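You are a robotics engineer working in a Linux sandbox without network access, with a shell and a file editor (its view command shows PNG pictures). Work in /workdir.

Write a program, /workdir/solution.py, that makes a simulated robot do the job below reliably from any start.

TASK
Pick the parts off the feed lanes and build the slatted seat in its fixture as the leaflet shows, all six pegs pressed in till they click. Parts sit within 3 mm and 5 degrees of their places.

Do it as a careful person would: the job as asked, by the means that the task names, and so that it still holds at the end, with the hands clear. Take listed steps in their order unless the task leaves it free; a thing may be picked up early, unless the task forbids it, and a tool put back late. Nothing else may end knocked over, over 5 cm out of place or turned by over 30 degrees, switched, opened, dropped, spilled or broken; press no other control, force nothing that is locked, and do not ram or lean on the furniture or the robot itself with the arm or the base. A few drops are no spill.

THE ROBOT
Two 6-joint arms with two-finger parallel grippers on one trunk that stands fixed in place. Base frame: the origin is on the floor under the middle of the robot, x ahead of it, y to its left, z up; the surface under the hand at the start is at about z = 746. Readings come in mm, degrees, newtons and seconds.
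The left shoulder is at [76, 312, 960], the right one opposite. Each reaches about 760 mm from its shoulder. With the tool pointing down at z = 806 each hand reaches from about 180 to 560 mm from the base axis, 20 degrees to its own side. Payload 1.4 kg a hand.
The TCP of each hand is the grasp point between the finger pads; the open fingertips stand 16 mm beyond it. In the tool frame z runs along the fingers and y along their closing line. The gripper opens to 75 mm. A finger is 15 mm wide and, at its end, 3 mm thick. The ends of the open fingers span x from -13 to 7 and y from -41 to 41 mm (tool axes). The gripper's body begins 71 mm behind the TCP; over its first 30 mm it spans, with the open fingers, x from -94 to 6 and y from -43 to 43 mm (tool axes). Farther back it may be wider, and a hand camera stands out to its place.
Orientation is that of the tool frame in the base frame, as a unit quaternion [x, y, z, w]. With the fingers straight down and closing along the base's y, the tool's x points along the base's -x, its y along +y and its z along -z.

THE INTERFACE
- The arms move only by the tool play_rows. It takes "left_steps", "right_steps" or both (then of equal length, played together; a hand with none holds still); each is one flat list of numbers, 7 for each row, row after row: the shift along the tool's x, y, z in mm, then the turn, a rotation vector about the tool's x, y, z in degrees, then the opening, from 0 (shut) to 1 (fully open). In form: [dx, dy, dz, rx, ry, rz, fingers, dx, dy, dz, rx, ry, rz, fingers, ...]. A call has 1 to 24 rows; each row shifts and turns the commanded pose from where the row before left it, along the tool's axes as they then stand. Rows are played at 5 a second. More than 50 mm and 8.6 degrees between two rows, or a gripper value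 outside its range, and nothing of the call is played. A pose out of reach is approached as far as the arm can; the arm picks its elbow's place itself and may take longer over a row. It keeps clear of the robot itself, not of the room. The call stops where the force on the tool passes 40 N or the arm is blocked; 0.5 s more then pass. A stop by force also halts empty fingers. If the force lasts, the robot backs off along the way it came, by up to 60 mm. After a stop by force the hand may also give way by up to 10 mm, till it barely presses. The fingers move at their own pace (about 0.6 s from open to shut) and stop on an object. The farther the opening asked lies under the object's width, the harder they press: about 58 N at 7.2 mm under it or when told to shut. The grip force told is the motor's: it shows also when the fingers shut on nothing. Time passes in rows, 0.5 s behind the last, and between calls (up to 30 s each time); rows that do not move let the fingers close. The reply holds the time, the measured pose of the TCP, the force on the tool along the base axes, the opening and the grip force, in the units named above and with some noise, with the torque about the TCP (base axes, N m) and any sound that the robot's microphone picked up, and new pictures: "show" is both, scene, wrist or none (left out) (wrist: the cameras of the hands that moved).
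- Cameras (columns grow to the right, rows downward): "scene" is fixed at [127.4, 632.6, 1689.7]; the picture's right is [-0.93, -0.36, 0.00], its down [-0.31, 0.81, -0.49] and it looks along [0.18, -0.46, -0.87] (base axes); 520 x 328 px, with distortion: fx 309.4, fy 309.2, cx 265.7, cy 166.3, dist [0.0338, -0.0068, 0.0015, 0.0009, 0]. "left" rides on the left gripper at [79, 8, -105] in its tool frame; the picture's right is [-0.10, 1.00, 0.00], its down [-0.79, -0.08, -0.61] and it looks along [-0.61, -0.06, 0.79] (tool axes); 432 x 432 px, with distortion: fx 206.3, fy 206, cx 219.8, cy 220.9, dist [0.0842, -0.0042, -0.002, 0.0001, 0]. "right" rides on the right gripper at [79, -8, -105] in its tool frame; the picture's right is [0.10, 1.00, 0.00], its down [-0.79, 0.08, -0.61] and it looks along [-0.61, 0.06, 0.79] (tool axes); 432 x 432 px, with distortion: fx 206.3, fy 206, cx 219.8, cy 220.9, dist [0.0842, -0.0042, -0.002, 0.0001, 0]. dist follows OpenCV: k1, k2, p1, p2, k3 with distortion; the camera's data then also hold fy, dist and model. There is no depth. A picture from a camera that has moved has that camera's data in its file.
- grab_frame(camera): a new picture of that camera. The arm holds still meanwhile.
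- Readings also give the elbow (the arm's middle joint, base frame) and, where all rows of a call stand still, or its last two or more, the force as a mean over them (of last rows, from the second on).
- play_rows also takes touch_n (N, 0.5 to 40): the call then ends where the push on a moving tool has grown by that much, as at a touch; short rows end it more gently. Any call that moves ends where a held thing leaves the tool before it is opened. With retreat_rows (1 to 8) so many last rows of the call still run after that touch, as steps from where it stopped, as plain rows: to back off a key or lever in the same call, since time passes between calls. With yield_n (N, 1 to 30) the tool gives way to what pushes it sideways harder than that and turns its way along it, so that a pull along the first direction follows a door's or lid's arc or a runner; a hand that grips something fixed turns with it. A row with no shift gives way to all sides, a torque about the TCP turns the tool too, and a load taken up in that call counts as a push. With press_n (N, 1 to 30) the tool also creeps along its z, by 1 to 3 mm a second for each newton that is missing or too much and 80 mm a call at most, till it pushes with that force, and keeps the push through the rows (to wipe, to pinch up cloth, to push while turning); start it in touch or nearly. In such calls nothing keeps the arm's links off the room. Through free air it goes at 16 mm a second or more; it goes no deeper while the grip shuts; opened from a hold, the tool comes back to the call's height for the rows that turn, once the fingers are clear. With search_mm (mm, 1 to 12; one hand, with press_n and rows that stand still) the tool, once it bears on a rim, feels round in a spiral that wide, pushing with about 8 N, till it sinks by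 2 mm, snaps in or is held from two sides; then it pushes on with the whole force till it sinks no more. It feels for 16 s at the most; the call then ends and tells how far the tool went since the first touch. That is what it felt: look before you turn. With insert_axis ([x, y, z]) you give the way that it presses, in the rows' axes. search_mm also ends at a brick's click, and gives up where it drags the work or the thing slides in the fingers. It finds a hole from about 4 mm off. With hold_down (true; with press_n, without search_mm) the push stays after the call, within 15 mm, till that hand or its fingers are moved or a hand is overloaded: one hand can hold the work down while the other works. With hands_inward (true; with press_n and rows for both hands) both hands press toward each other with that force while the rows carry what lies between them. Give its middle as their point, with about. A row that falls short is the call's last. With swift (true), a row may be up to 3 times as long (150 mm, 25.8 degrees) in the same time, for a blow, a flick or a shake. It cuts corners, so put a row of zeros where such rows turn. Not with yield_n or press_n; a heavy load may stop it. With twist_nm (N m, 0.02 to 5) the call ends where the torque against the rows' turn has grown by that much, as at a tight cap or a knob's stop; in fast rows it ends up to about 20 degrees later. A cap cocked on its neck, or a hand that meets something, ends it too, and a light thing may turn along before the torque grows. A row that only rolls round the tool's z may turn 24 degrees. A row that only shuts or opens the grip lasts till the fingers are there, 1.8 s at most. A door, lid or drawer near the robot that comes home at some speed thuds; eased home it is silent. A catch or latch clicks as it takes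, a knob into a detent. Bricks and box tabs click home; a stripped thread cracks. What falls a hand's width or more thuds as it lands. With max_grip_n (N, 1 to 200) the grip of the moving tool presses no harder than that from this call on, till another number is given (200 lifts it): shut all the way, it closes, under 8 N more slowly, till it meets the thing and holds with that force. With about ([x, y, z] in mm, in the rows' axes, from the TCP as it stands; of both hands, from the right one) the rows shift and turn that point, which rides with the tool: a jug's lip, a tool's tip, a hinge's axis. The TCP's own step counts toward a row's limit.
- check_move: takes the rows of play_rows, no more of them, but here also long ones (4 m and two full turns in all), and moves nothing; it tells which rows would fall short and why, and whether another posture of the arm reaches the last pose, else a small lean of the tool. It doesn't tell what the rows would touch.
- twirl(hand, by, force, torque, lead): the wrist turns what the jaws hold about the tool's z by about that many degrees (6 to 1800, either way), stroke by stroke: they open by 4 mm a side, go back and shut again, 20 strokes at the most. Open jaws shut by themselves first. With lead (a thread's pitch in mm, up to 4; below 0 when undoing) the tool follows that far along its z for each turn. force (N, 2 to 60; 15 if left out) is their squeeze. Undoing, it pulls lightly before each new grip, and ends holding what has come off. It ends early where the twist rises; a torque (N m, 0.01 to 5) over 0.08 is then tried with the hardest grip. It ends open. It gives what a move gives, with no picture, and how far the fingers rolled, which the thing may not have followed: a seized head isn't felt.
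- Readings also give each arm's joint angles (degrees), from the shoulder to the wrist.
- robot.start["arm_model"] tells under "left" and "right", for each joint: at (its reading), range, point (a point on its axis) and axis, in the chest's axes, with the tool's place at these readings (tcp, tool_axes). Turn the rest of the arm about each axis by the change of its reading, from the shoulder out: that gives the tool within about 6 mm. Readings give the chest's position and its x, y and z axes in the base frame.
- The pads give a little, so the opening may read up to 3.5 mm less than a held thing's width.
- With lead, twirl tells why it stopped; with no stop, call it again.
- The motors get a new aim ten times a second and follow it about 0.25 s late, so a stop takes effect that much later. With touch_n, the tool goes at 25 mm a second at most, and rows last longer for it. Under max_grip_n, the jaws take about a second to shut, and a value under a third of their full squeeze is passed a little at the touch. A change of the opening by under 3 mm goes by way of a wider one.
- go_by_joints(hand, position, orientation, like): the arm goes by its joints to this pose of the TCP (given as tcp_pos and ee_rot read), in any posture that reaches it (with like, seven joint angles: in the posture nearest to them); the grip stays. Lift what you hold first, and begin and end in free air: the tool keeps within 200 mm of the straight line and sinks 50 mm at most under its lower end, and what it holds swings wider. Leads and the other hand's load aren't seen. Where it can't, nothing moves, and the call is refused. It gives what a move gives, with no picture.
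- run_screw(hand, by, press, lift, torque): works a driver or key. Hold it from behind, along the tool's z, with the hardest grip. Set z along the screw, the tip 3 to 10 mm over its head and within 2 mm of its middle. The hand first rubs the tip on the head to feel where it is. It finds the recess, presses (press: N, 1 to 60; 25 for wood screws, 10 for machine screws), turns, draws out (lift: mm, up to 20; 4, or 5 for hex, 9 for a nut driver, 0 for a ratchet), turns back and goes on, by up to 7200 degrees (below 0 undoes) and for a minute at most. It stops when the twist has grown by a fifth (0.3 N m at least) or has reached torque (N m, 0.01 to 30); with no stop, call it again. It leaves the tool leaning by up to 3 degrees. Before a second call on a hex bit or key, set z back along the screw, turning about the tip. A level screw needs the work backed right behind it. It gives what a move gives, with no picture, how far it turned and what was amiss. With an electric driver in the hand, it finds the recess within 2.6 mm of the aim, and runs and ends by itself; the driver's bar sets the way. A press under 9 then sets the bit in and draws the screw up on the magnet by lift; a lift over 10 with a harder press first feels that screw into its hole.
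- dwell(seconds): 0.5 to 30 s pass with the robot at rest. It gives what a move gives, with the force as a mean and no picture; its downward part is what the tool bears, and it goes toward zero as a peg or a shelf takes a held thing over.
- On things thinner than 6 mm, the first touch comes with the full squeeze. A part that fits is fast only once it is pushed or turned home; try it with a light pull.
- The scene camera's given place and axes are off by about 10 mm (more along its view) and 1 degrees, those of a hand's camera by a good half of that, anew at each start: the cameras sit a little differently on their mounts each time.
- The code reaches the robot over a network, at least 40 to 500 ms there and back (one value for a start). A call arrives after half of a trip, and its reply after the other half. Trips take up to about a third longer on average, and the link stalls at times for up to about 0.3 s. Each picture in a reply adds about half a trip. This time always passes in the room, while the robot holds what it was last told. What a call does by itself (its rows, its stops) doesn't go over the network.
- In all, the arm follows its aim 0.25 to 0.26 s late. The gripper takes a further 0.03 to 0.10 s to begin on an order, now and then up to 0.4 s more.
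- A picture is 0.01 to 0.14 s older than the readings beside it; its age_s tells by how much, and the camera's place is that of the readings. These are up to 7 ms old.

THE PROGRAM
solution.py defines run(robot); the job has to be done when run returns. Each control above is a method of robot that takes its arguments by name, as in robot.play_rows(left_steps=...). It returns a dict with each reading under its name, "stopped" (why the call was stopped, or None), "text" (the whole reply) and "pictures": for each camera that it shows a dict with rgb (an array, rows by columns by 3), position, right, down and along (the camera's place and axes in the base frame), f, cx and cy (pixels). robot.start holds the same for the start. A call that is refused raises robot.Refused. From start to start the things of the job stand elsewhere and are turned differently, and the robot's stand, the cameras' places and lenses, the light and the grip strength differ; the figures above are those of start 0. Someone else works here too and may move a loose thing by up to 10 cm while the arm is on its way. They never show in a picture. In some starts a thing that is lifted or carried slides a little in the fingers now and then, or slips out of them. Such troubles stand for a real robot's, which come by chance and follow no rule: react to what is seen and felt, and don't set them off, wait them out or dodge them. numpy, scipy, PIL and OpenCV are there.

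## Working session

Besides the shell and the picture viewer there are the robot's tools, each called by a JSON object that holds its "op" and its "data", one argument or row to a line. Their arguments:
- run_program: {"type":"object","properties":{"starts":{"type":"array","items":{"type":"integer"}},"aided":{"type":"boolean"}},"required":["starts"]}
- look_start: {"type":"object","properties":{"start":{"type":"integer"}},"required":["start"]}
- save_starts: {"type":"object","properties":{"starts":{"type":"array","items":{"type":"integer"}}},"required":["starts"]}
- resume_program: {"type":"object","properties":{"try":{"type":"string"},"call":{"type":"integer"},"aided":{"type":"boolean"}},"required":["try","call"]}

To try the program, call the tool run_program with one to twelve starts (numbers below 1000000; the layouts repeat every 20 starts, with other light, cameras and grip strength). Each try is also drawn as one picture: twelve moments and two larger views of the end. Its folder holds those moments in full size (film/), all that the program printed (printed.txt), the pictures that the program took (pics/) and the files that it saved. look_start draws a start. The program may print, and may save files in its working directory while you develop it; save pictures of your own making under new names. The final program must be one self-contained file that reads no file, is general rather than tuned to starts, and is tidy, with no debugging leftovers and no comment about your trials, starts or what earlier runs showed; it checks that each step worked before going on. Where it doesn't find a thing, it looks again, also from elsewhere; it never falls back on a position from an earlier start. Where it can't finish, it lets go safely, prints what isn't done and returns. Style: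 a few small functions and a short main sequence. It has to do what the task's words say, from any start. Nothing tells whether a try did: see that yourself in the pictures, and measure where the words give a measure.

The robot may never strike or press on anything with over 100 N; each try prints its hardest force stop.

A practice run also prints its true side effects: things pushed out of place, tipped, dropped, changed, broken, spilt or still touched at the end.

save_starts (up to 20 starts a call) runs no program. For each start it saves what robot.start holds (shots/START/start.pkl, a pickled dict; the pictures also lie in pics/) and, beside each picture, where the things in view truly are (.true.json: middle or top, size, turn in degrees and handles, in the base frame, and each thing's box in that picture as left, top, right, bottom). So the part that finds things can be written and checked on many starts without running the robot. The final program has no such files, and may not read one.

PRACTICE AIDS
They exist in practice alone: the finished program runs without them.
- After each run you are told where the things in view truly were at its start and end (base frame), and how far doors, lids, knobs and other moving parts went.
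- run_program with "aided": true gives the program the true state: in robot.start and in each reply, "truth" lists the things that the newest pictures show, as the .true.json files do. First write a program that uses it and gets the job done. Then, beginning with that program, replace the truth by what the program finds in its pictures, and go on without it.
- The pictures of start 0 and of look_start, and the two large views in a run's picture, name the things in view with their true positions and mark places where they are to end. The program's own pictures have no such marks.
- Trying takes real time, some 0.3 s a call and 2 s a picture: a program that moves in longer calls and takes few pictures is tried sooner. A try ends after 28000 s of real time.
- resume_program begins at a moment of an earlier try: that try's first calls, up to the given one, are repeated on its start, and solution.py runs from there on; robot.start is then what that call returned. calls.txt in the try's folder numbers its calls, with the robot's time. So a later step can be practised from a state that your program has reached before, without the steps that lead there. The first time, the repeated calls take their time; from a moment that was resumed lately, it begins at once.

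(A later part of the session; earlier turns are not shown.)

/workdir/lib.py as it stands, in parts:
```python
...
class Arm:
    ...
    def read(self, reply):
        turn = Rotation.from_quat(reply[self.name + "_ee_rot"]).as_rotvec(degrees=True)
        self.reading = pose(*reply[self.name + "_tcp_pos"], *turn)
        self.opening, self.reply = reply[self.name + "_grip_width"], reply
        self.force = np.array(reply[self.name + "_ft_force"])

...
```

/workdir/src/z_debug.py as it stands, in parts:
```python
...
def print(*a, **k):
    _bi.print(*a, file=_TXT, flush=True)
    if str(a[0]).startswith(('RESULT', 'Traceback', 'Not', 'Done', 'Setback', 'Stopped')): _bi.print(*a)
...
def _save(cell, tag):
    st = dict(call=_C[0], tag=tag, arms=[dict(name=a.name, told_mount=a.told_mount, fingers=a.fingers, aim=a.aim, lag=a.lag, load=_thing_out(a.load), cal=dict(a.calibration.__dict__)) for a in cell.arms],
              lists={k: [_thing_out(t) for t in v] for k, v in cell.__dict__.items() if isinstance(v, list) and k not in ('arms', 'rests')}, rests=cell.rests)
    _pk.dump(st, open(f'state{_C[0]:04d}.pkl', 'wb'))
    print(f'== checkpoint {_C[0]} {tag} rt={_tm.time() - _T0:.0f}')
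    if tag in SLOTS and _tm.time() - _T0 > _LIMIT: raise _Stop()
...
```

```bash
cd /workdir; for d in runs/030_*; do echo "## $d"; grep -E "^(== checkpoint|Setback|retry|move part|put down|! )" $d/trace.txt | awk '{printf "%s | ", $0} END {print ""}' | sed 's/== checkpoint //g' | cut -c1-1500; done
```

```text
## runs/030_start101
76 pale slat rt=342 | 108 pale slat rt=426 | Setback: the pale slat slipped out of the fingers. | 123 setback rt=451 | ! stray pale slat [  0.   345.32  24.1  142.49   0.97  -0.7 ] 0.5873386649774329 true [  0. 343.  41.] yaw 0.0 tilt 45 | ! stray pale slat [  1.14 345.65  38.26   0.04 -17.39 179.02] 0.5827219031658116 true [  0. 343.  41.] yaw 0.0 tilt 45 | ! stray pale slat [  0.94 344.74  38.5    1.99 -70.09 165.72] 0.8521537816348714 true [  0. 343.  41.] yaw 0.0 tilt 45 | 215 pale slat rt=889 | 247 pale slat rt=941 | 282 brown slat rt=1027 | 317 brown slat rt=1084 | Setback: a brown slat is no longer where it was seen. | 323 setback rt=1094 | ! stray brown slat [51.01  2.61 35.34 86.11 86.24 56.01] 0.623590059244441 true [58.  0.  9.] yaw 90.0 tilt 0 | ! stray brown slat [27.73 -3.33 29.23 50.86 44.06 86.41] 0.5926834253014511 true [0. 0. 9.] yaw 90.0 tilt 0 | ! stray brown slat [42.41  0.1  31.39 -9.51  5.3  84.46] 0.42973527400605643 true [58.  0.  9.] yaw 90.0 tilt 0 | 415 brown slat rt=1441 | Setback: no brown slat was found. | 415 setback rt=1441 | ! stray brown slat [54.13  2.84 31.93 98.59 98.5  43.74] 0.608328999182703 true [58.  0.  9.] yaw 90.0 tilt 0 | ! stray brown slat [ 48.47   2.26  29.27 125.28 126.9    6.02] 0.6814135163649726 true [58.  0.  9.] yaw 90.0 tilt 0 | 476 brown slat rt=1672 | move part 63.306020385527546 right [180.   0.  38.   0.  -5.] | Setback: the fingers missed the brown slat. | 501 setback rt=1718 | !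 stray brown slat [  50.25    4.6   
## runs/030_start102
48 pale slat rt=193 | Setback: the pale slat slipped out of the fingers. | 65 setback rt=258 | ! stray pale slat [-4.97 25.26 13.71  1.49 -1.8  63.47] 0.9306862503953055 true [-5. 25. 14.] yaw 63.0 tilt 2 | 96 pale slat rt=458 | 135 pale slat rt=591 | 166 pale slat rt=669 | 201 brown slat rt=762 | 235 brown slat rt=845 | 267 side rail rt=932 | 300 side rail rt=1009 | Setback: the side rail slipped out of the fingers. | 313 setback rt=1031 | ! stray side rail [-18.04 308.87  35.52  -2.48  10.39  29.4 ] 0.9334834296176256 true [-18. 309.  35.] yaw 29.0 tilt 10 | 344 side rail rt=1141 | 379 cross rail rt=1270 | 415 cross rail rt=1709 | 448 peg rt=1931 | 475 over hole rt=2015 | 499 peg rt=2340 | 533 over hole rt=2507 | 553 peg rt=2857 | 
## runs/030_start103
48 pale slat rt=262 | 83 pale slat rt=367 | 126 pale slat rt=447 | Setback: practice drop of the pale slat. | 147 setback rt=491 | ! stray pale slat [ 79.27 351.35  74.79  -6.26  -1.37 155.73] 0.9183453237410071 true [ 79. 351.  76.] yaw -24.0 tilt 5 | 178 pale slat rt=639 | 216 brown slat rt=746 | 252 brown slat rt=846 | 287 side rail rt=908 | 322 side rail rt=973 | 353 cross rail rt=1386 | Setback: practice drop of the cross rail. | 376 setback rt=1421 | ! stray cross rail [ 69.95 248.31  46.48   5.78 -18.08  29.49] 0.886985486557221 true [ 70. 248.  47.] yaw 30.0 tilt 19 | 407 cross rail rt=1527 | 456 cross rail rt=1745 | 492 peg rt=1917 | 517 over hole rt=1992 | 536 peg rt=2308 | 562 over hole rt=2398 | 586 peg rt=2779 | 
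## runs/030_start104
74 pale slat rt=344 | 118 pale slat rt=463 | 152 pale slat rt=549 | 189 brown slat rt=661 | 232 brown slat rt=765 | 262 side rail rt=816 | 293 side rail rt=948 | 339 cross rail rt=1114 | 390 cross rail rt=1552 | 422 peg rt=1827 | 450 over hole rt=1917 | 469 peg rt=2230 | 493 over hole rt=2420 | 514 peg rt=2783 | 
## runs/030_start105
74 pale slat rt=347 | retry pale slat [-116.    0.] | retry pale slat [-116.    0.] | 216 pale slat rt=689 | 250 pale slat rt=760 | 287 brown slat rt=858 | 319 brown slat rt=916 | 354 side rail rt=964 | 387 side rail rt=1077 | 419 cross rail rt=1170 | 451 cross rail rt=1283 | 484 peg rt=1865 | 515 over hole rt=1938 | 534 peg rt=2309 | 565 over hole rt=2390 | 587 peg rt=2768 | 
## runs/030_start107
48 pale slat rt=220 | 86 pale slat rt=317 | 123 pale slat rt=393 | 176 brown slat rt=522 | 216 brown slat rt=611 | 252 side rail rt=707 | 284 side rail rt=795 | retry side rail [ 0. 90.] | retry side rail [ 0. 90.] | retry side rail [ 0. 90.] | Setback: a side rail does not go into its place. | 433 setback rt=1886 | put down 0.2639053687286543 [  0.   200.69  39.45 -45.     0.     0.  ] | 451 side rail rt=1923 | Setback: a side rail is no longer where it was seen. | 456 setback rt=1931 | ! stray side rail [ 19.34 217.65  48.45  -2.99 -16.87  19.94] 0.8392757092650129 true [ 20. 218.  48.] yaw 21.0 tilt 17 | 488 side rail rt=2028 | 522 cross rail rt=2125 | 555 cross rail rt=2477 | retry cross rail [116.   0.] | 618 peg rt=2985 | 
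## runs/030_start110
49 pale slat rt=261 | Setback: a pale slat does not lie in its place. | 88 setback rt=425 | 90 pale slat rt=431 | 129 pale slat rt=548 | 163 pale slat rt=637 | 195 brown slat rt=739 | 226 brown slat rt=823 | 259 side rail rt=893 | 293 side rail rt=987 | 325 cross rail rt=1256 | 363 cross rail rt=1482 | 396 peg rt=1747 | 419 over hole rt=1820 | 442 peg rt=2137 | 476 over hole rt=2408 | 495 peg rt=2857 | 
## runs/030_start112
49 pale slat rt=253 | 78 pale slat rt=333 | Setback: a pale slat does not lie in its place. | 134 setback rt=460 | 136 pale slat rt=465 | 174 pale slat rt=548 | 205 brown slat rt=639 | 243 brown slat rt=733 | Setback: practice drop of the brown slat. | 265 setback rt=778 | ! stray brown slat [ 64.73 157.42  21.67  -9.33   2.07 146.01] 0.8613484582201629 true [ 65. 157.  23.] yaw -34.0 tilt 7 | 296 brown slat rt=903 | 351 side rail rt=995 | 385 side rail rt=1072 | 418 cross rail rt=1162 | 453 cross rail rt=1382 | 485 peg rt=1974 | 521 over hole rt=2083 | 545 peg rt=2715 | 
## runs/030_start114
48 pale slat rt=123 | 84 pale slat rt=216 | Setback: practice drop of the pale slat. | 106 setback rt=273 | ! stray pale slat [   0.15  340.29   16.37   -1.36  -25.16 -178.13] 0.62453271844321 true [  0. 343.  41.] yaw 0.0 tilt 45 | ! stray pale slat [ -0.2  344.37  25.27   0.03 169.39 -60.49] 0.6322945521698984 true [  0. 343.  41.] yaw 0.0 tilt 45 | ! stray pale slat [   0.22  343.41   23.01    0.09 -165.21   71.02] 0.6198990423173091 true [  0. 343.  41.] yaw 0.0 tilt 45 | 197 pale slat rt=787 | Setback: a pale slat lies where the hands cannot take it. | 197 setback rt=789 | 198 pale slat rt=805 | Setback: a pale slat lies where the hands cannot take it. | 198 setback rt=807 | 198 pale slat rt=807 | Setback: a pale slat lies where the hands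 cannot take it. | 198 setback rt=809 | 198 pale slat rt=809 | Setback: a pale slat lies where the hands cannot take it. | 198 setback rt=812 | 198 pale slat rt=812 | Setback: a pale slat lies where the hands cannot take it. | 198 setback rt=815 | 198 pale slat rt=815 | Setback: a pale slat lies where the hands cannot take it. | 198 setback rt=816 | 198 pale slat rt=816 | Setback: a pale slat lies where the hands cannot take it. | 198 setback rt=818 | 198 pale slat rt=818 | Setback: a pale slat lies where the hands cannot take it. | 198 setback rt=820 | 
## runs/030_start116
48 pale slat rt=238 | 85 pale slat rt=357 | 114 pale slat rt=420 | 144 brown slat rt=510 | 181 brown slat rt=606 | 213 side rail rt=672 | 242 side rail rt=813 | 286 cross rail rt=1020 | 318 cross rail rt=1141 | 352 peg rt=1647 | 377 over hole rt=1727 | 401 peg rt=1997 | 433 over hole rt=2094 | 453 peg rt=2501 | 478 over hole rt=2573 | ! peg not in [-2.27  1.18 27.58 -0.47 -0.28 -0.13] | 493 over hole rt=2985 | ! peg not in [ 0.54  0.54 34.06 -0.22 -1.11 -0.71] | 514 over hole rt=3059 | ! peg not in [ 4.89  1.92 46.07  2.87 -0.06 -0.62] | Setback: a peg does not go into its hole. | 517 setback rt=3104 | put down 0.121429797661639 [ 178.   50.   30.   -0.   -0. -120.] | 555 peg rt=3193 | 
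## runs/030_start117
48 pale slat rt=254 | 78 pale slat rt=362 | 109 pale slat rt=424 | 146 brown slat rt=503 | 180 brown slat rt=609 | 217 side rail rt=691 | 252 side rail rt=783 | 282 cross rail rt=1047 | Setback: a cross rail does not lie in its place. | 313 setback rt=1160 | 314 cross rail rt=1163 | Setback: a cross rail does not lie in its place. | 364 setback rt=1461 | 365 cross rail rt=1467 | 402 cross rail rt=1670 | 446 peg rt=1941 | 479 over hole rt=2070 | 499 peg rt=2406 | Setback: a peg is no longer where it was seen. | 504 setback rt=2430 | 531 peg rt=2499 | 558 over hole rt=2631 | 577 peg rt=3049 | 
## runs/030_start119
49 pale slat rt=175 | retry pale slat [116.   0.] | retry pale slat [116.   0.] | retry pale slat [116.   0.] | Setback: a pale slat does not go into its place. | 121 setback rt=362 | put down 0.6642688090978465 [  0.   208.78  41.21  45.     0.     0.  ] | 135 pale slat rt=400 | 175 pale slat rt=496 | 209 pale slat rt=579 | 244 brown slat rt=693 | 284 brown slat rt=797 | Setback: the left hand did not get to its place. | 307 setback rt=831 | 309 brown slat rt=835 | Setback: practice drop of the brown slat. | 331 setback rt=868 | ! stray brown slat [ 57.58 162.65  20.62  -6.46   9.96 156.92] 0.8724385116137693 true [ 57. 162.  22.] yaw -22.0 tilt 9 | 362 brown slat rt=987 | 409 side rail rt=1061 | 443 side rail rt=1166 | 476 cross rail rt=1275 | 511 cross rail rt=1410 | 544 peg rt=1984 | Setback: a peg is no longer where it was seen. | 548 setback rt=2017 | 575 peg rt=2098 | 604 over hole rt=2290 | 627 peg rt=2668 | Setback: a peg is no longer where it was seen. | 633 setback rt=2698 | 714 peg rt=2928 | 
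```

```bash
cd /workdir; cat > dev/seat.py <<'EOF'
import sys,re,glob
for d in sorted(glob.glob(f'/workdir/runs/{sys.argv[1]}_start*')):
    if len(sys.argv)>2 and d.split('start')[1] not in sys.argv[2:]: continue
    print('##',d[-8:]); L=open(d+'/trace.txt').read().split('\n')
    cur=None
    def nums(l): return [float(x) for x in re.findall(r'-?\d+\.?\d*(?:e-?\d+)?',l[l.index('['):])]
    out=''
    for l in L:
        s=l.strip()
        if s.startswith('== checkpoint') and 'over hole' not in s:
            rt=int(s.split('rt=')[1])
            if cur: print(f'{cur[0]:11s} {rt-cur[1]:4d}s',out)
            cur=(' '.join(s.split()[3:-1]),rt); out=''
        elif s.startswith('plan'): out+=s[s.index(']')+2:s.index(']')+3]+' '
        elif s.startswith('hover') and cur[0]!='peg': out+='H '
        elif s.startswith('down'): out+=f'd{nums(s)[2]:.0f} '
        elif s.startswith('searched'): out+=f'S{nums(s)[2]:.1f} '
        elif s.startswith('bear'): out+=f'{"xy"[int(s.split()[1])]}{nums(s)[2]:.0f} '
        elif s.startswith('relaxed'): out+=f'R{nums(s)[2]:.1f} '
        elif s.startswith('placed'): out+='P'+str([round(x,1) for x in nums(s)[:3]])+' '+s[s.index('true'):] if 'true' in s else s
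        elif 'JUMP' in s: out+='JUMP '
        elif s.startswith('Setback'): out+=' !!'+s[9:]
EOF
python3 dev/seat.py 030 | grep -v '^peg\|^setback' | cut -c1-260
```

```text
## start101
pale slat     84s l H d5 y2 y0 R0.7 P[0.0, 0.0, 0.0] true [116.   0.   9.] yaw -90.0 tilt 0
pale slat     25s l  !!the pale slat slipped out of the fingers.
pale slat     52s l H d1 y-1 R-0.2 P[0.0, 0.0, 0.0] true [-116.    0.    9.] yaw -90.0 tilt 0
pale slat     86s r H S-2.2 R-3.5 P[0.0, 0.0, 0.0] true [0. 0. 9.] yaw 90.0 tilt 0
brown slat    57s r H d4 y-1 R-0.4 P[0.0, 0.0, 0.0] true [58.  0.  9.] yaw 90.0 tilt 0
brown slat    10s l JUMP  !!a brown slat is no longer where it was seen.
brown slat     0s  !!no brown slat was found.
brown slat    46s r JUMP JUMP  !!the fingers missed the brown slat.
brown slat    32s l JUMP  !!a brown slat is no longer where it was seen.
brown slat    33s l JUMP JUMP  !!the left hand did not get to its place.
brown slat    32s l JUMP  !!the fingers missed the brown slat.
brown slat    38s l JUMP JUMP  !!the fingers missed the brown slat.
## start102
pale slat     65s r  !!the pale slat slipped out of the fingers.
pale slat    133s l H d7 y2 y2 y2 y-1 R0.2 P[0.0, 0.0, 0.0] true [116.   0.   9.] yaw -90.0 tilt 0
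pale slat     78s l H S1.1 y-0 R0.0 P[0.0, 0.0, 0.0] true [-116.    0.    9.] yaw -90.0 tilt 0
pale slat     93s r H d7 y0 R0.2 P[0.0, 0.0, 0.0] true [0. 0. 9.] yaw 90.0 tilt 0
brown slat    83s r H d0 R0.4 P[0.0, 0.0, 0.0] true [58.  0.  9.] yaw 90.0 tilt 0
brown slat    87s l JUMP H S-0.6 R-1.5 P[0.0, 0.0, 0.0] true [-58.   0.   9.] yaw -90.0 tilt 0
side rail     77s r H d6 x0 R0.8 P[0.0, 0.0, 0.0] true [  0. -90.  27.] yaw 0.0 tilt 0
side rail     22s l  !!the side rail slipped out of the fingers.
side rail    129s l H d4 x3 x3 x-0 R0.2 P[0.0, 0.0, 0.0] true [ 0. 90. 27.] yaw 0.0 tilt 0
cross rail   439s l H S12.1 S12.0 S1.6 y1 y1 y1 y0 R1.1 P[0.0, 0.0, 0.0] true [116.   0.  31.] yaw -90.0 tilt 0
cross rail   222s r H d11 y1 y0 R1.4 P[0.0, 0.0, 0.0] true [-116.    0.   31.] yaw 90.0 tilt 0
## start103
pale slat    105s r H S0.3 R-0.6 P[0.0, 0.0, 0.0] true [-116.    0.    9.] yaw 90.0 tilt 0
pale slat     80s r H d7 y6 y1 y-1 R-0.2 P[0.0, 0.0, 0.0] true [116.   0.   9.] yaw 90.0 tilt 0
pale slat     44s l  !!practice drop of the pale slat.
pale slat    107s l H d4 y1 y2 y2 y-1 R0.0 P[0.0, 0.0, 0.0] true [0. 0. 9.] yaw -90.0 tilt 0
brown slat   100s r H S-0.1 R-0.7 P[0.0, 0.0, 0.0] true [-58.   0.   9.] yaw 90.0 tilt 0
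brown slat    62s l H d1 y-1 R0.4 P[0.0, 0.0, 0.0] true [58.  0.  9.] yaw -90.0 tilt 0
side rail     65s r H d2 x0 R0.9 P[0.0, 0.0, 0.0] true [  0. -90.  27.] yaw 0.0 tilt 0
side rail    413s l H S4.2 S-0.3 R-1.3 P[0.0, 0.0, 0.0] true [ 0. 89. 27.] yaw 0.0 tilt 0
cross rail    35s l  !!practice drop of the cross rail.
cross rail   218s l JUMP H d8 y7 y7 y8 y8 y8 y9 x7 x6 x-2 R-0.8 P[0.0, 0.0, 0.0] true [116.  -1.  31.] yaw -90.0 tilt 0
cross rail   172s r H d10 y2 y0 R2.0 P[0.0, 0.0, 0.0] true [-116.   -1.   31.] yaw 90.0 tilt 0
## start104
pale slat    119s r H d4 y2 y2 y3 y2 x1 x2 x-2 R-1.1 P[0.0, 0.0, 0.0] true [0. 0. 9.] yaw 90.0 tilt 0
pale slat     86s l H d4 y3 y5 y3 y1 x0 R1.2 P[0.0, 0.0, 0.0] true [-116.    0.    9.] yaw -90.0 tilt 0
pale slat    112s r H S-1.5 R-2.3 P[0.0, 0.0, 0.0] true [116.   0.   9.] yaw 90.0 tilt 0
brown slat   104s r H d7 y2 y3 y3 y2 x2 x2 x2 x-1 R0.2 P[0.0, 0.0, 0.0] true [58.  0.  9.] yaw 90.0 tilt 0
brown slat    51s l H d1 y0 R1.0 P[0.0, 0.0, 0.0] true [-58.   0.   9.] yaw -90.0 tilt 0
side rail    132s l H S0.1 R-0.2 P[0.0, 0.0, 0.0] true [ 0. 90. 27.] yaw 0.0 tilt 0
side rail    166s r H d7 x7 x4 x4 x4 x5 y4 y4 y4 y5 x-0 R0.6 P[0.0, 0.0, 0.0] true [  0. -90.  27.] yaw 0.0 tilt 0
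cross rail   438s r H d15 y10 y10 y8 y8 x10 x11 x12 x8 x10 x12 y4 y3 y4 y-1 R0.8 P[0.0, 0.0, 0.0] true [116.   1.  31.] yaw 90.0 tilt 0
cross rail   275s l H S0.6 y0 R0.7 P[0.0, 0.0, 0.0] true [-116.    1.   31.] yaw -90.0 tilt 0
## start105
pale slat    342s r H d10 y11 y13 y6 y3 y2 y3 x3 x2 x2 x1 x1 x1 y3 y4 y5 y2 y2 y2 R3.3 H d5 y6 y7 y8 y6 y5 x6 x6 x6 x6 y5 y5 y8 y9 y8 x5 x6 x5 x6 y6 y5 y5 y7 y8 y8 x5 x6 x3 x3 x3 x3 R4.4 JUMP H d20 y21 y20 y9 y10 y11 y4 x0 R3.0 P[0.0, 0.0, 0.0] true [-116.    
pale slat     71s l H d4 y-1 R-0.1 P[0.0, 0.0, 0.0] true [0. 0. 9.] yaw -90.0 tilt 0
pale slat     98s r JUMP H S-1.6 R-2.1 P[0.0, 0.0, 0.0] true [116.   0.   9.] yaw 90.0 tilt 0
brown slat    58s r H d-0 R-0.3 P[0.0, 0.0, 0.0] true [-58.   0.   9.] yaw 90.0 tilt 0
brown slat    48s l H d6 y2 y1 y1 y-1 R0.9 P[0.0, 0.0, 0.0] true [58.  0.  9.] yaw -90.0 tilt 0
side rail    113s r H S-0.3 R-0.8 P[0.0, 0.0, 0.0] true [  0. -90.  27.] yaw 0.0 tilt 0
side rail     93s l H d1 x-0 R0.6 P[0.0, 0.0, 0.0] true [ 0. 90. 27.] yaw 0.0 tilt 0
cross rail   113s l H d8 y-1 R-0.5 P[0.0, 0.0, 0.0] true [116.   0.  31.] yaw -90.0 tilt 0
cross rail   582s r H S-1.8 R-1.8 P[0.0, 0.0, 0.0] true [-116.    0.   31.] yaw 90.0 tilt 0
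## start107
pale slat     97s l H d9 y8 y8 y7 y0 R0.1 P[0.0, 0.0, 0.0] true [-116.    0.    9.] yaw -90.0 tilt 0
pale slat     76s r H S-0.5 R-0.6 P[0.0, 0.0, 0.0] true [0. 0. 9.] yaw 90.0 tilt 0
pale slat    129s l H d5 y3 y3 y2 y5 y5 y6 x4 x5 x4 x3 x3 y4 y5 y5 y3 y-1 R0.2 P[0.0, 0.0, 0.0] true [116.   0.   9.] yaw 90.0 tilt 0
brown slat    89s r H d-1 R-0.9 JUMP P[-0.2, -0.0, -1.1] true [58.  0.  9.] yaw 90.0 tilt 0
brown slat    96s l H S0.6 y-1 R-0.0 P[0.0, 0.0, 0.0] true [-58.   0.   9.] yaw -90.0 tilt 0
side rail     88s r H d6 x0 R0.4 P[0.0, 0.0, 0.0] true [  0. -90.  27.] yaw 0.0 tilt 0
side rail   1091s l JUMP JUMP H d10 x11 x11 x11 x10 y10 y10 y10 y10 y10 x10 x10 x10 x9 x9 y9 y9 y9 y9 y9 y9 x9 x9 x9 x9 y9 y8 y9 y9 y9 y9 R11.8 JUMP H d11 x11 x11 x11 x11 y11 y11 y11 y11 y10 x10 x10 x11 x10 x10 y11 y10 y10 y11 y10 y10 x10 x10 x10 x11 y11 y10 y
side rail      8s l  !!a side rail is no longer where it was seen.
side rail     97s l H d0 R1.5 P[0.0, 0.0, 0.0] true [ 0. 90. 27.] yaw 0.0 tilt 0
cross rail   352s r H S-1.6 R-2.5 P[0.0, 0.0, 0.0] true [-116.    0.   31.] yaw 90.0 tilt 0
cross rail   508s l H d17 y17 y16 y15 y15 y-1 R21.6 H d15 y-2 R0.5 P[0.0, 0.0, 0.0] true [116.   0.  31.] yaw -90.0 tilt 0
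## start110
pale slat    164s r H S3.5 S1.4 y1 y1 y1 y1 y1 x0 R0.7 JUMP P[2.0, -1.6, 4.2] true [ 2.  2. 14.] yaw 89.0 tilt 2 !!a pale slat does not lie in its place.
pale slat    117s l H d3 y-1 R-0.1 P[0.0, 0.0, 0.0] true [116.   0.   9.] yaw 90.0 tilt 0
pale slat     89s l H d3 y-0 R0.4 P[0.0, 0.0, 0.0] true [-116.    0.    9.] yaw -90.0 tilt 0
pale slat    102s r H d3 y-1 R-0.3 P[0.0, 0.0, 0.0] true [0. 0. 9.] yaw 90.0 tilt 0
brown slat    84s r H S-0.1 R-0.2 P[0.0, 0.0, 0.0] true [58.  0.  9.] yaw 90.0 tilt 0
brown slat    70s l H d0 R0.5 P[0.0, 0.0, 0.0] true [-58.   0.   9.] yaw -90.0 tilt 0
side rail     94s r H d1 x-0 R0.9 P[0.0, 0.0, 0.0] true [  0. -90.  27.] yaw 0.0 tilt 0
side rail    269s l H S-0.1 R-0.3 P[0.0, 0.0, 0.0] true [ 0. 90. 27.] yaw 0.0 tilt 0
cross rail   226s l H d14 y10 y8 y2 y-0 R0.2 P[0.0, 0.0, 0.0] true [116.   0.  31.] yaw -90.0 tilt 0
cross rail   265s r H d8 y1 y0 R1.2 P[0.0, 0.0, 0.0] true [-116.    0.   31.] yaw 90.0 tilt 0
## start112
pale slat     80s l H d0 R0.5 P[0.0, 0.0, 0.0] true [0. 0. 9.] yaw -90.0 tilt 0
pale slat    127s r H d8 y8 y7 y6 y2 y2 y1 x2 x2 x2 x2 y2 y2 y1 y2 y1 y2 x1 x1 x1 x1 x1 y1 y0 R0.9 JUMP P[2.8, -0.5, 3.5] true [-116.    3.   14.] yaw 90.0 tilt 2 !!a pale slat does not lie in its place.
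pale slat     83s l H d6 y-1 R-0.1 P[0.0, 0.0, 0.0] true [116.   0.   9.] yaw 90.0 tilt 0
pale slat     91s l H S-1.7 R-2.5 P[0.0, 0.0, 0.0] true [-116.    0.    9.] yaw -90.0 tilt 0
brown slat    94s r H d7 y2 y0 R0.5 P[0.0, 0.0, 0.0] true [-58.   0.   9.] yaw 90.0 tilt 0
brown slat    45s l  !!practice drop of the brown slat.
brown slat    92s l H d7 y5 y5 y4 y4 x4 x3 x-0 R1.4 P[0.0, 0.0, 0.0] true [58.  0.  9.] yaw -90.0 tilt 0
side rail     77s l H S0.4 R0.3 P[0.0, 0.0, 0.0] true [ 0. 90. 27.] yaw 0.0 tilt 0
side rail     90s r H d1 x-0 R0.3 P[0.0, 0.0, 0.0] true [  0. -90.  27.] yaw 0.0 tilt 0
cross rail   220s r H d18 y9 y1 y-0 R0.5 P[0.0, 0.0, 0.0] true [-116.    0.   31.] yaw 90.0 tilt 0
cross rail   592s l H S-1.9 R-3.2 P[0.0, 0.0, 0.0] true [116.   0.  31.] yaw -90.0 tilt 0
## start114
pale slat     93s l H d-1 R-0.5 P[0.0, 0.0, 0.0] true [0. 0. 9.] yaw -90.0 tilt 0
pale slat     57s r  !!practice drop of the pale slat.
pale slat      2s l  !!a pale slat lies where the hands cannot take it.
pale slat      2s r  !!a pale slat lies where the hands cannot take it.
pale slat      2s l  !!a pale slat lies where the hands cannot take it.
pale slat      3s l  !!a pale slat lies where the hands cannot take it.
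pale slat      3s l  !!a pale slat lies where the hands cannot take it.
pale slat      1s l  !!a pale slat lies where the hands cannot take it.
pale slat      2s l  !!a pale slat lies where the hands cannot take it.
pale slat      2s l  !!a pale slat lies where the hands cannot take it.
## start116
pale slat    119s r H d4 y2 y2 y-1 R-0.4 P[0.0, 0.0, 0.0] true [0. 0. 9.] yaw 90.0 tilt 0
pale slat     63s l H d-1 R-0.6 P[0.0, 0.0, 0.0] true [-116.    0.    9.] yaw -90.0 tilt 0
pale slat     90s r H S-0.8 R-1.0 P[0.0, 0.0, 0.0] true [116.   0.   9.] yaw 90.0 tilt 0
brown slat    96s r H d5 y2 y2 y2 y-0 R-0.2 P[0.0, 0.0, 0.0] true [-58.   0.   9.] yaw 90.0 tilt 0
brown slat    66s l H d1 y-1 R-0.8 P[0.0, 0.0, 0.0] true [58.  0.  9.] yaw -90.0 tilt 0
side rail    141s l H S0.1 R-0.6 P[0.0, 0.0, 0.0] true [ 0. 89. 27.] yaw 0.0 tilt 0
side rail    207s r H d7 x7 x5 x5 x5 x5 y2 y1 y1 y0 R0.7 P[0.0, 0.0, 0.0] true [  0. -90.  27.] yaw 0.0 tilt 0
cross rail   121s l H d8 y-1 R-0.4 P[0.0, 0.0, 0.0] true [117.  -1.  31.] yaw -90.0 tilt 0
cross rail   506s r H S9.0 S0.9 y0 R1.1 P[0.0, 0.0, 0.0] true [-116.   -1.   33.] yaw 90.0 tilt 5
## start117
pale slat    108s l H S-0.4 R-0.2 P[0.0, 0.0, 0.0] true [116.   0.   9.] yaw -90.0 tilt 0
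pale slat     62s l H d0 R0.4 P[0.0, 0.0, 0.0] true [-116.    0.    9.] yaw -90.0 tilt 0
pale slat     79s r H d8 y3 y-1 R0.2 P[0.0, 0.0, 0.0] true [0. 0. 9.] yaw 90.0 tilt 0
brown slat   106s r H S-0.9 R-1.0 P[0.0, 0.0, 0.0] true [58.  0.  9.] yaw 90.0 tilt 0
brown slat    82s l H d5 y5 y5 y5 y-1 R-0.8 P[0.0, 0.0, 0.0] true [-58.   0.   9.] yaw -90.0 tilt 0
side rail     92s r H d5 x4 x3 x3 x1 x0 R1.0 P[0.0, 0.0, 0.0] true [  0. -90.  27.] yaw 0.0 tilt 0
side rail    264s l H S-0.3 R-0.6 P[0.0, 0.0, 0.0] true [ 0. 90. 27.] yaw 0.0 tilt 0
cross rail   113s l H d8 y-0 R-0.1 JUMP P[-1.2, -0.5, 4.9] true [116.   0.  31.] yaw -90.0 tilt 0 !!a cross rail does not lie in its place.
cross rail   298s l JUMP H d18 y17 y16 y10 y9 y9 y3 x1 x-0 R2.8 JUMP P[-2.9, -0.3, 8.9] true [116.   0.  31.] yaw -90.0 tilt 0 !!a cross rail does not lie in its place.
cross rail   203s r JUMP H d9 y7 y7 y3 y-0 R0.3 P[0.0, 0.0, 0.0] true [117.   0.  31.] yaw -90.0 tilt 0
cross rail   271s r H d11 y10 y10 y10 y9 y9 y10 x9 x3 x-0 R0.3 P[0.0, 0.0, 0.0] true [-116.   -1.   31.] yaw 90.0 tilt 0
## start119
pale slat    187s l H d0 R3.4 H d5 y-4 R3.8 H d-13 R7.6  !!a pale slat does not go into its place.
pale slat     96s l H d1 y1 y26 x-0 R-1.7 P[0.0, 0.0, 0.0] true [116.   0.   9.] yaw -90.0 tilt 0
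pale slat     83s l H d1 y-1 R0.3 P[0.0, 0.0, 0.0] true [-116.    0.    9.] yaw -90.0 tilt 0
pale slat    114s r H S2.6 S-1.5 R-1.2 P[0.0, 0.0, 0.0] true [0. 0. 9.] yaw 90.0 tilt 0
brown slat   104s r H d7 y2 y2 y2 y3 x-1 R0.0 P[0.0, 0.0, 0.0] true [-58.   0.   9.] yaw 90.0 tilt 0
brown slat    34s l  !!the left hand did not get to its place.
brown slat    33s l JUMP  !!practice drop of the brown slat.
brown slat    74s l H d7 y4 y1 y1 y-1 R0.3 P[0.0, 0.0, 0.0] true [58.  0.  9.] yaw -90.0 tilt 0
side rail    105s l H S-1.3 R-2.6 P[0.0, 0.0, 0.0] true [ 0. 90. 27.] yaw 0.0 tilt 0
side rail    109s r H d6 x2 x-1 R0.8 P[0.0, 0.0, 0.0] true [  0. -90.  27.] yaw 0.0 tilt 0
cross rail   135s r H d9 y-0 R-0.0 P[0.0, 0.0, 0.0] true [-116.    0.   31.] yaw 90.0 tilt 0
cross rail   574s l H S-0.9 R-2.8 P[0.0, 0.0, 0.0] true [116.  -1.  31.] yaw -90.0 tilt 0
```

```bash
cd /workdir; sed -n '/checkpoint 49 /,/checkpoint 175 /p' runs/030_start119/trace.txt | cut -c1-230
```

```text
== checkpoint 49 pale slat rt=175
plan [14.51  6.14 11.64] left [  0.12 208.28  40.5   45.57  -0.     0.15] [116.   0. -90.] [ 0.  0. 38.  0. -5.] 1.0
    settled 2 [-0.04 -0.45  0.58  0.13  0.33 -0.26]
  look21 left t=122.3 rt=198 cpu=32 c=53 innov [ 1.4 -0.4  1.5  0.3  0.5  0.3] fi1.00/139 st0.72/32 cr0.86/70 si0.83/91 pa0.96/158 br0.87/90 pa0.95/105 le0.97/99
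    settled 2 [ 0.22  1.02  1.61 -0.01 -0.38 -0.27]
  look22 left t=125.3 rt=207 cpu=33 c=56 innov [-0.7  0.2 -0.7 -0.  -0.   0.2] fi0.94/107 st0.75/20 cr0.89/64 si0.93/53 pa0.98/108 br0.89/51 pa0.97/104 le0.97/99
    settled 1 [-0.21 -0.52  0.66 -0.23  0.09  0.21]
    settled 2 [ 0.47 -1.19  0.84 -0.07  0.15  0.19]
at grasp [-0.46  1.19 -0.84  0.07 -0.15 -0.19]
opening 41.9
  refind pale slat [ 0.72 -0.16  2.13  1.82 -0.24 -0.4 ] 0.75 0.78 
  look23 left t=134.7 rt=222 cpu=34 c=64 innov [ 0.2  0.1 -0.1  0.1 -0.  -0. ] fi0.94/54 st0.63/26 cr0.68/73 br0.97/38 pa0.96/119 le0.97/99 pa*0.96/72
in hand [ 0.71 -0.11  0.87 -1.33  0.3   0.45]
    settled 3 [ 0.23  0.68 -0.04  0.16  0.09  0.26]
  moved [-0.21 -1.78  1.17  0.24  0.17  0.14]
  refind pale slat [-0.05 -0.34 -0.11  0.2   0.17 -0.08] 0.78 0.78 
  look24 left t=145.5 rt=244 cpu=35 c=71 innov [-3.7 -0.4  0.4  0.1 -0.2 -0.1] fi0.52/43 st1.00/66 le0.97/99 pe0.48/80 pe0.35/45 pa*1.00/73
    settled 4 [-0.18 -0.48  1.51  0.06  0.27 -0.14]
  refind pale slat [ 0.03  0.    0.28  0.55 -0.19  0.01] 0.78 0.78 
  look25 left t=151.0 rt=256 cpu=36 c=76 innov [-1.6 -0.7 -1.2  0.1  0.1  0.1] fi0.90/26 st1.00/58 le0.97/99 pe0.40/60 pe0.11/45 pa*1.00/73
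    settled 4 [ 0.15 -0.84  0.97  0.04 -0.09  0.11]
hover [ 0.11 -0.71 15.02  0.04  0.09  0.12]
down [-0.24  0.23  0.38  0.11  0.01  0.04] [ 5.7 -3.1 -1.3]
relaxed [ 0.09  1.38  3.38  0.43 -0.15  0.03] [-4.2  2.2 -1.5]
  refind pale slat [ 0.02  0.07  0.23  0.58 -0.17  0.09] 0.76 0.76 
  look26 left t=159.7 rt=276 cpu=37 c=84 innov [-1.4  0.3 -0.2 -0.  -0.1  0.1] fi0.95/29 st1.00/41 le0.97/99 pe0.87/35 pe0.02/53 pa*0.98/66
retry pale slat [116.   0.]
    settled 5 [ 0.59 -0.42  0.82  0.04 -0.05  0.  ]
  refind pale slat [-0.03  0.02 -0.2   0.18 -0.15 -0.01] 0.76 0.77 
  look27 left t=168.0 rt=297 cpu=39 c=91 innov [ 1.  -0.2 -0.4  0.2  0.3  0.1] fi1.00/38 st1.00/66 le0.97/99 pe0.68/42 pe0.12/37 pa*0.96/73
    settled 2 [-1.21  1.51 -1.31 -0.43 -0.3  -0.05]
  refind pale slat [-0.03 -0.07 -0.56  0.06  0.26 -0.03] 0.78 0.78 
  look28 left t=171.2 rt=306 cpu=39 c=94 innov [ 0.6 -0.6 -0.2  0.1 -0.  -0. ] fi1.00/23 st1.00/58 le0.97/99 pe0.65/46 pe0.13/45 pa*1.00/72
    settled 7 [-1.04  0.94 -1.37 -0.3  -0.33  0.11]
hover [-1.12 -2.45 12.6  -0.3   0.32  0.13]
down [ 3.3   5.48  4.83  1.45 -1.09  0.1 ] [ 4.7 -2.1 -0.9]
  bear 1 -8.0 [-1.49 -7.23 -4.02  0.27 -0.54  0.04] [ 4.  -4.2  1.3]
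relaxed [ 1.35 -0.04  3.84  2.25 -1.56  0.01] [-5.3  3.  -1.4]
  refind pale slat [ 0.02 -0.01 -0.1   0.04 -0.41  0.11] 0.75 0.76 
  look29 left t=184.3 rt=332 cpu=40 c=106 innov [ 0.3  0.8  0.3 -0.  -0.1  0.1] fi0.94/29 st1.00/44 le0.97/99 pe0.79/41 pe0.08/44 pa*0.98/64
retry pale slat [116.   0.]
    settled 2 [ 1.36 -1.29  1.21  0.18  0.36 -0.14]
  refind pale slat [ 0.01  0.22  0.81  0.74 -0.54  0.12] 0.74 0.76 
  look30 left t=189.0 rt=341 cpu=41 c=110 innov [-0.7 -0.9 -0.   0.1  0.  -0.1] fi1.00/25 st1.00/66 le0.97/99 pe0.60/65 pe0.10/45 pa*0.98/63
    settled 2 [-0.36  0.27 -0.41 -0.13 -0.18  0.04]
  refind pale slat [-0.02 -0.07 -0.73  0.02  0.4  -0.04] 0.76 0.78 
  look31 left t=191.8 rt=346 cpu=42 c=113 innov [ 0.2 -0.4 -0.9  0.   0.1 -0. ] fi1.00/21 st1.00/58 le0.97/99 pe0.72/46 pe0.16/45 pa*1.00/63
  [call 117 t=196.4] left hand out of reach, approached as far as the arm can: row 1 (row 1: the arm can't take that pose from this posture; short by 7.0 mm and 1.0 degrees)
    settled 2 [-2.67  6.37 -4.46 -1.18 -0.64  0.11]
hover [-2.89 -8.04  9.45 -1.19  0.63  0.15]
down [-14.47 -26.75 -13.44  -6.18   3.5    0.18] [-3.8  0.9  2.7]
relaxed [ 0.62  3.5   7.58  1.34  0.02 -0.55] [-8.9  4.   8. ]
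  refind pale slat [-0.07  0.01 -0.37  0.29  0.22  0.02] 0.74 0.74 
  look32 left t=200.0 rt=358 cpu=42 c=120 innov [-2.3  0.7  0.3 -0.2 -0.3 -0. ] fi0.00/25 st0.75/44 le0.97/99 pe0.08/41 pe0.16/43 pa*1.00/57
retry pale slat [116.   0.]
  [call 121 t=202.6] left hand out of reach, approached as far as the arm can: row 5 (row 5: the arm can't take that pose from this posture; short by 6.0 mm and 0.0 degrees)
Setback: a pale slat does not go into its place.
== checkpoint 121 setback rt=362
put down 0.6642688090978465 [  0.   208.78  41.21  45.     0.     0.  ]
    settled 2 [-0.05  0.74  0.33  0.29  0.34  0.38]
  refind pale slat [ 0.16  0.28  1.23  1.05 -1.57 -0.04] 0.74 0.72 
  look33 left t=211.9 rt=380 cpu=44 c=126 innov [ 1.1  0.2 -0.1  0.1  0.2 -0.1] fi0.98/53 st0.78/26 cr0.86/83 br1.00/39 pa0.94/110 le0.97/99 pa*0.98/63
    settled 2 [ 0.97  0.17 -0.46  0.25  0.12 -0.01]
  look34 left t=221.9 rt=396 cpu=44 c=133 innov [ 0.2 -0.2  0.7  0.1  0.1  0. ] fi1.00/89 st0.75/25 cr0.76/82 si0.95/169 br0.88/107 pa0.92/114 le0.97/99 pa0.91/111
== checkpoint 135 pale slat rt=400
plan [15.46 12.95  7.23] left [  2.08 208.53  41.01  44.95  -0.16   0.03] [116.   0. -90.] [ 0.  0. 38.  0. -5.] 1.0
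    settled 1 [ 0.56 -1.52 -0.14  0.53  0.21  0.29]
  look35 left t=234.1 rt=412 cpu=47 c=138 innov [0.5 0.3 0.7 0.1 0.3 0. ] fi1.00/138 st0.72/33 cr0.80/73 si0.92/92 br0.87/89 pa0.96/99 le0.97/99 pa0.94/160
    settled 2 [ 1.45  1.93 -0.35 -0.02 -0.04 -0.04]
  look36 left t=237.1 rt=416 cpu=47 c=141 innov [-0.6  0.1 -1.1 -0.1 -0.   0.2] fi0.95/108 st0.82/21 cr0.89/65 si0.92/47 br0.90/51 pa0.93/97 le0.97/99 pa0.99/108
    settled 2 [-0.75 -0.34  0.05 -0.03 -0.06 -0.23]
    settled 2 [-0.89  0.3  -1.32 -0.02 -0.09 -0.29]
at grasp [ 0.89 -0.29  1.32  0.02  0.09  0.29]
opening 41.9
  refind pale slat [ 0.23  0.02  2.04  2.01 -0.22 -0.14] 0.75 0.77 
  look37 left t=247.2 rt=429 cpu=48 c=150 innov [-0.   0.3 -0.5  0.  -0.1  0. ] fi1.00/57 st0.62/25 cr0.58/74 br1.00/38 pa0.97/119 le0.97/99 pa*0.96/71
in hand [-0.74 -0.12 -0.44 -1.38  0.08  0.18]
    settled 5 [ 1.45  1.42 -0.96 -0.37 -0.07 -0.06]
  refind pale slat [-0.07 -0.22 -0.27  0.37  0.36  0.  ] 0.75 0.76 
  look38 left t=258.8 rt=450 cpu=49 c=157 innov [ 0.1  0.3  0.5  0.1 -0.1  0.2] fi1.00/25 st1.00/66 le0.97/99 pe0.46/69 pe0.21/45 pa*0.96/69
    settled 3 [-0.86  1.35 -0.01 -0.23 -0.28  0.14]
  refind pale slat [-0.1  -0.12 -0.84  0.66  0.71 -0.12] 0.78 0.78 
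  look39 left t=262.8 rt=459 cpu=50 c=161 innov [-2.5 -0.  -0.2  0.  -0.1  0. ] fi0.82/46 st1.00/56 le0.97/99 pe0.56/66 pe0.11/45 pa*1.00/69
    settled 4 [ 0.69  0.38 -0.27  0.05 -0.13 -0.13]
hover [ 0.66 -1.85 13.71  0.05  0.14 -0.12]
down [ 2.2   0.65  1.16  0.45 -0.09 -0.29] [ 5.2 -3.3 -2.8]
  bear 1 -8.0 [ 1.78 -2.74  0.51  1.5  -0.31 -0.22] [ 5.  -3.4  1.1]
  [call 169 t=273.6] left hand out of reach, approached as far as the arm can: row 5 (row 5: the arm can't take that pose from this posture; short by 5.0 mm and 0.0 degrees)
  bear 1 8.25 [13.39 24.85 26.43  5.96 -3.15  0.04] [-1.5  0.2  5.2]
  bear 0 -8.5 [-2.46 -5.44 -0.14  2.13 -0.96 -0.31] [-0.8 -0.6  1. ]
relaxed [-2.08 -4.05 -1.7   2.29 -0.96 -0.32] [-4.4  0.1  5.8]
  [call 172 t=280.1] left hand out of reach, approached as far as the arm can: row 1 (row 1: the arm can't take that pose from this posture; short by 0.0 mm and 5.0 degrees)
  look40 left t=282.8 rt=496 cpu=50 c=175 innov [ 1.2  1.1  0.7 -0.1 -0.   0.3] fi0.82/108 st1.00/67 pa0.89/129 le0.97/99 pe0.69/79 pe0.23/45
seen [-0.51 -0.84 -0.16 -0.01 -0.06 -0.19] 0.7712702449128988
  refind pale slat [-0.46 -0.74 -0.16 -0.14 -0.08 -0.13] 0.77 0.78 
placed pale slat [0. 0. 0. 0. 0. 0.] 0.7712702449128988 true [116.   0.   9.] yaw -90.0 tilt 0
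== checkpoint 175 pale slat rt=496
```

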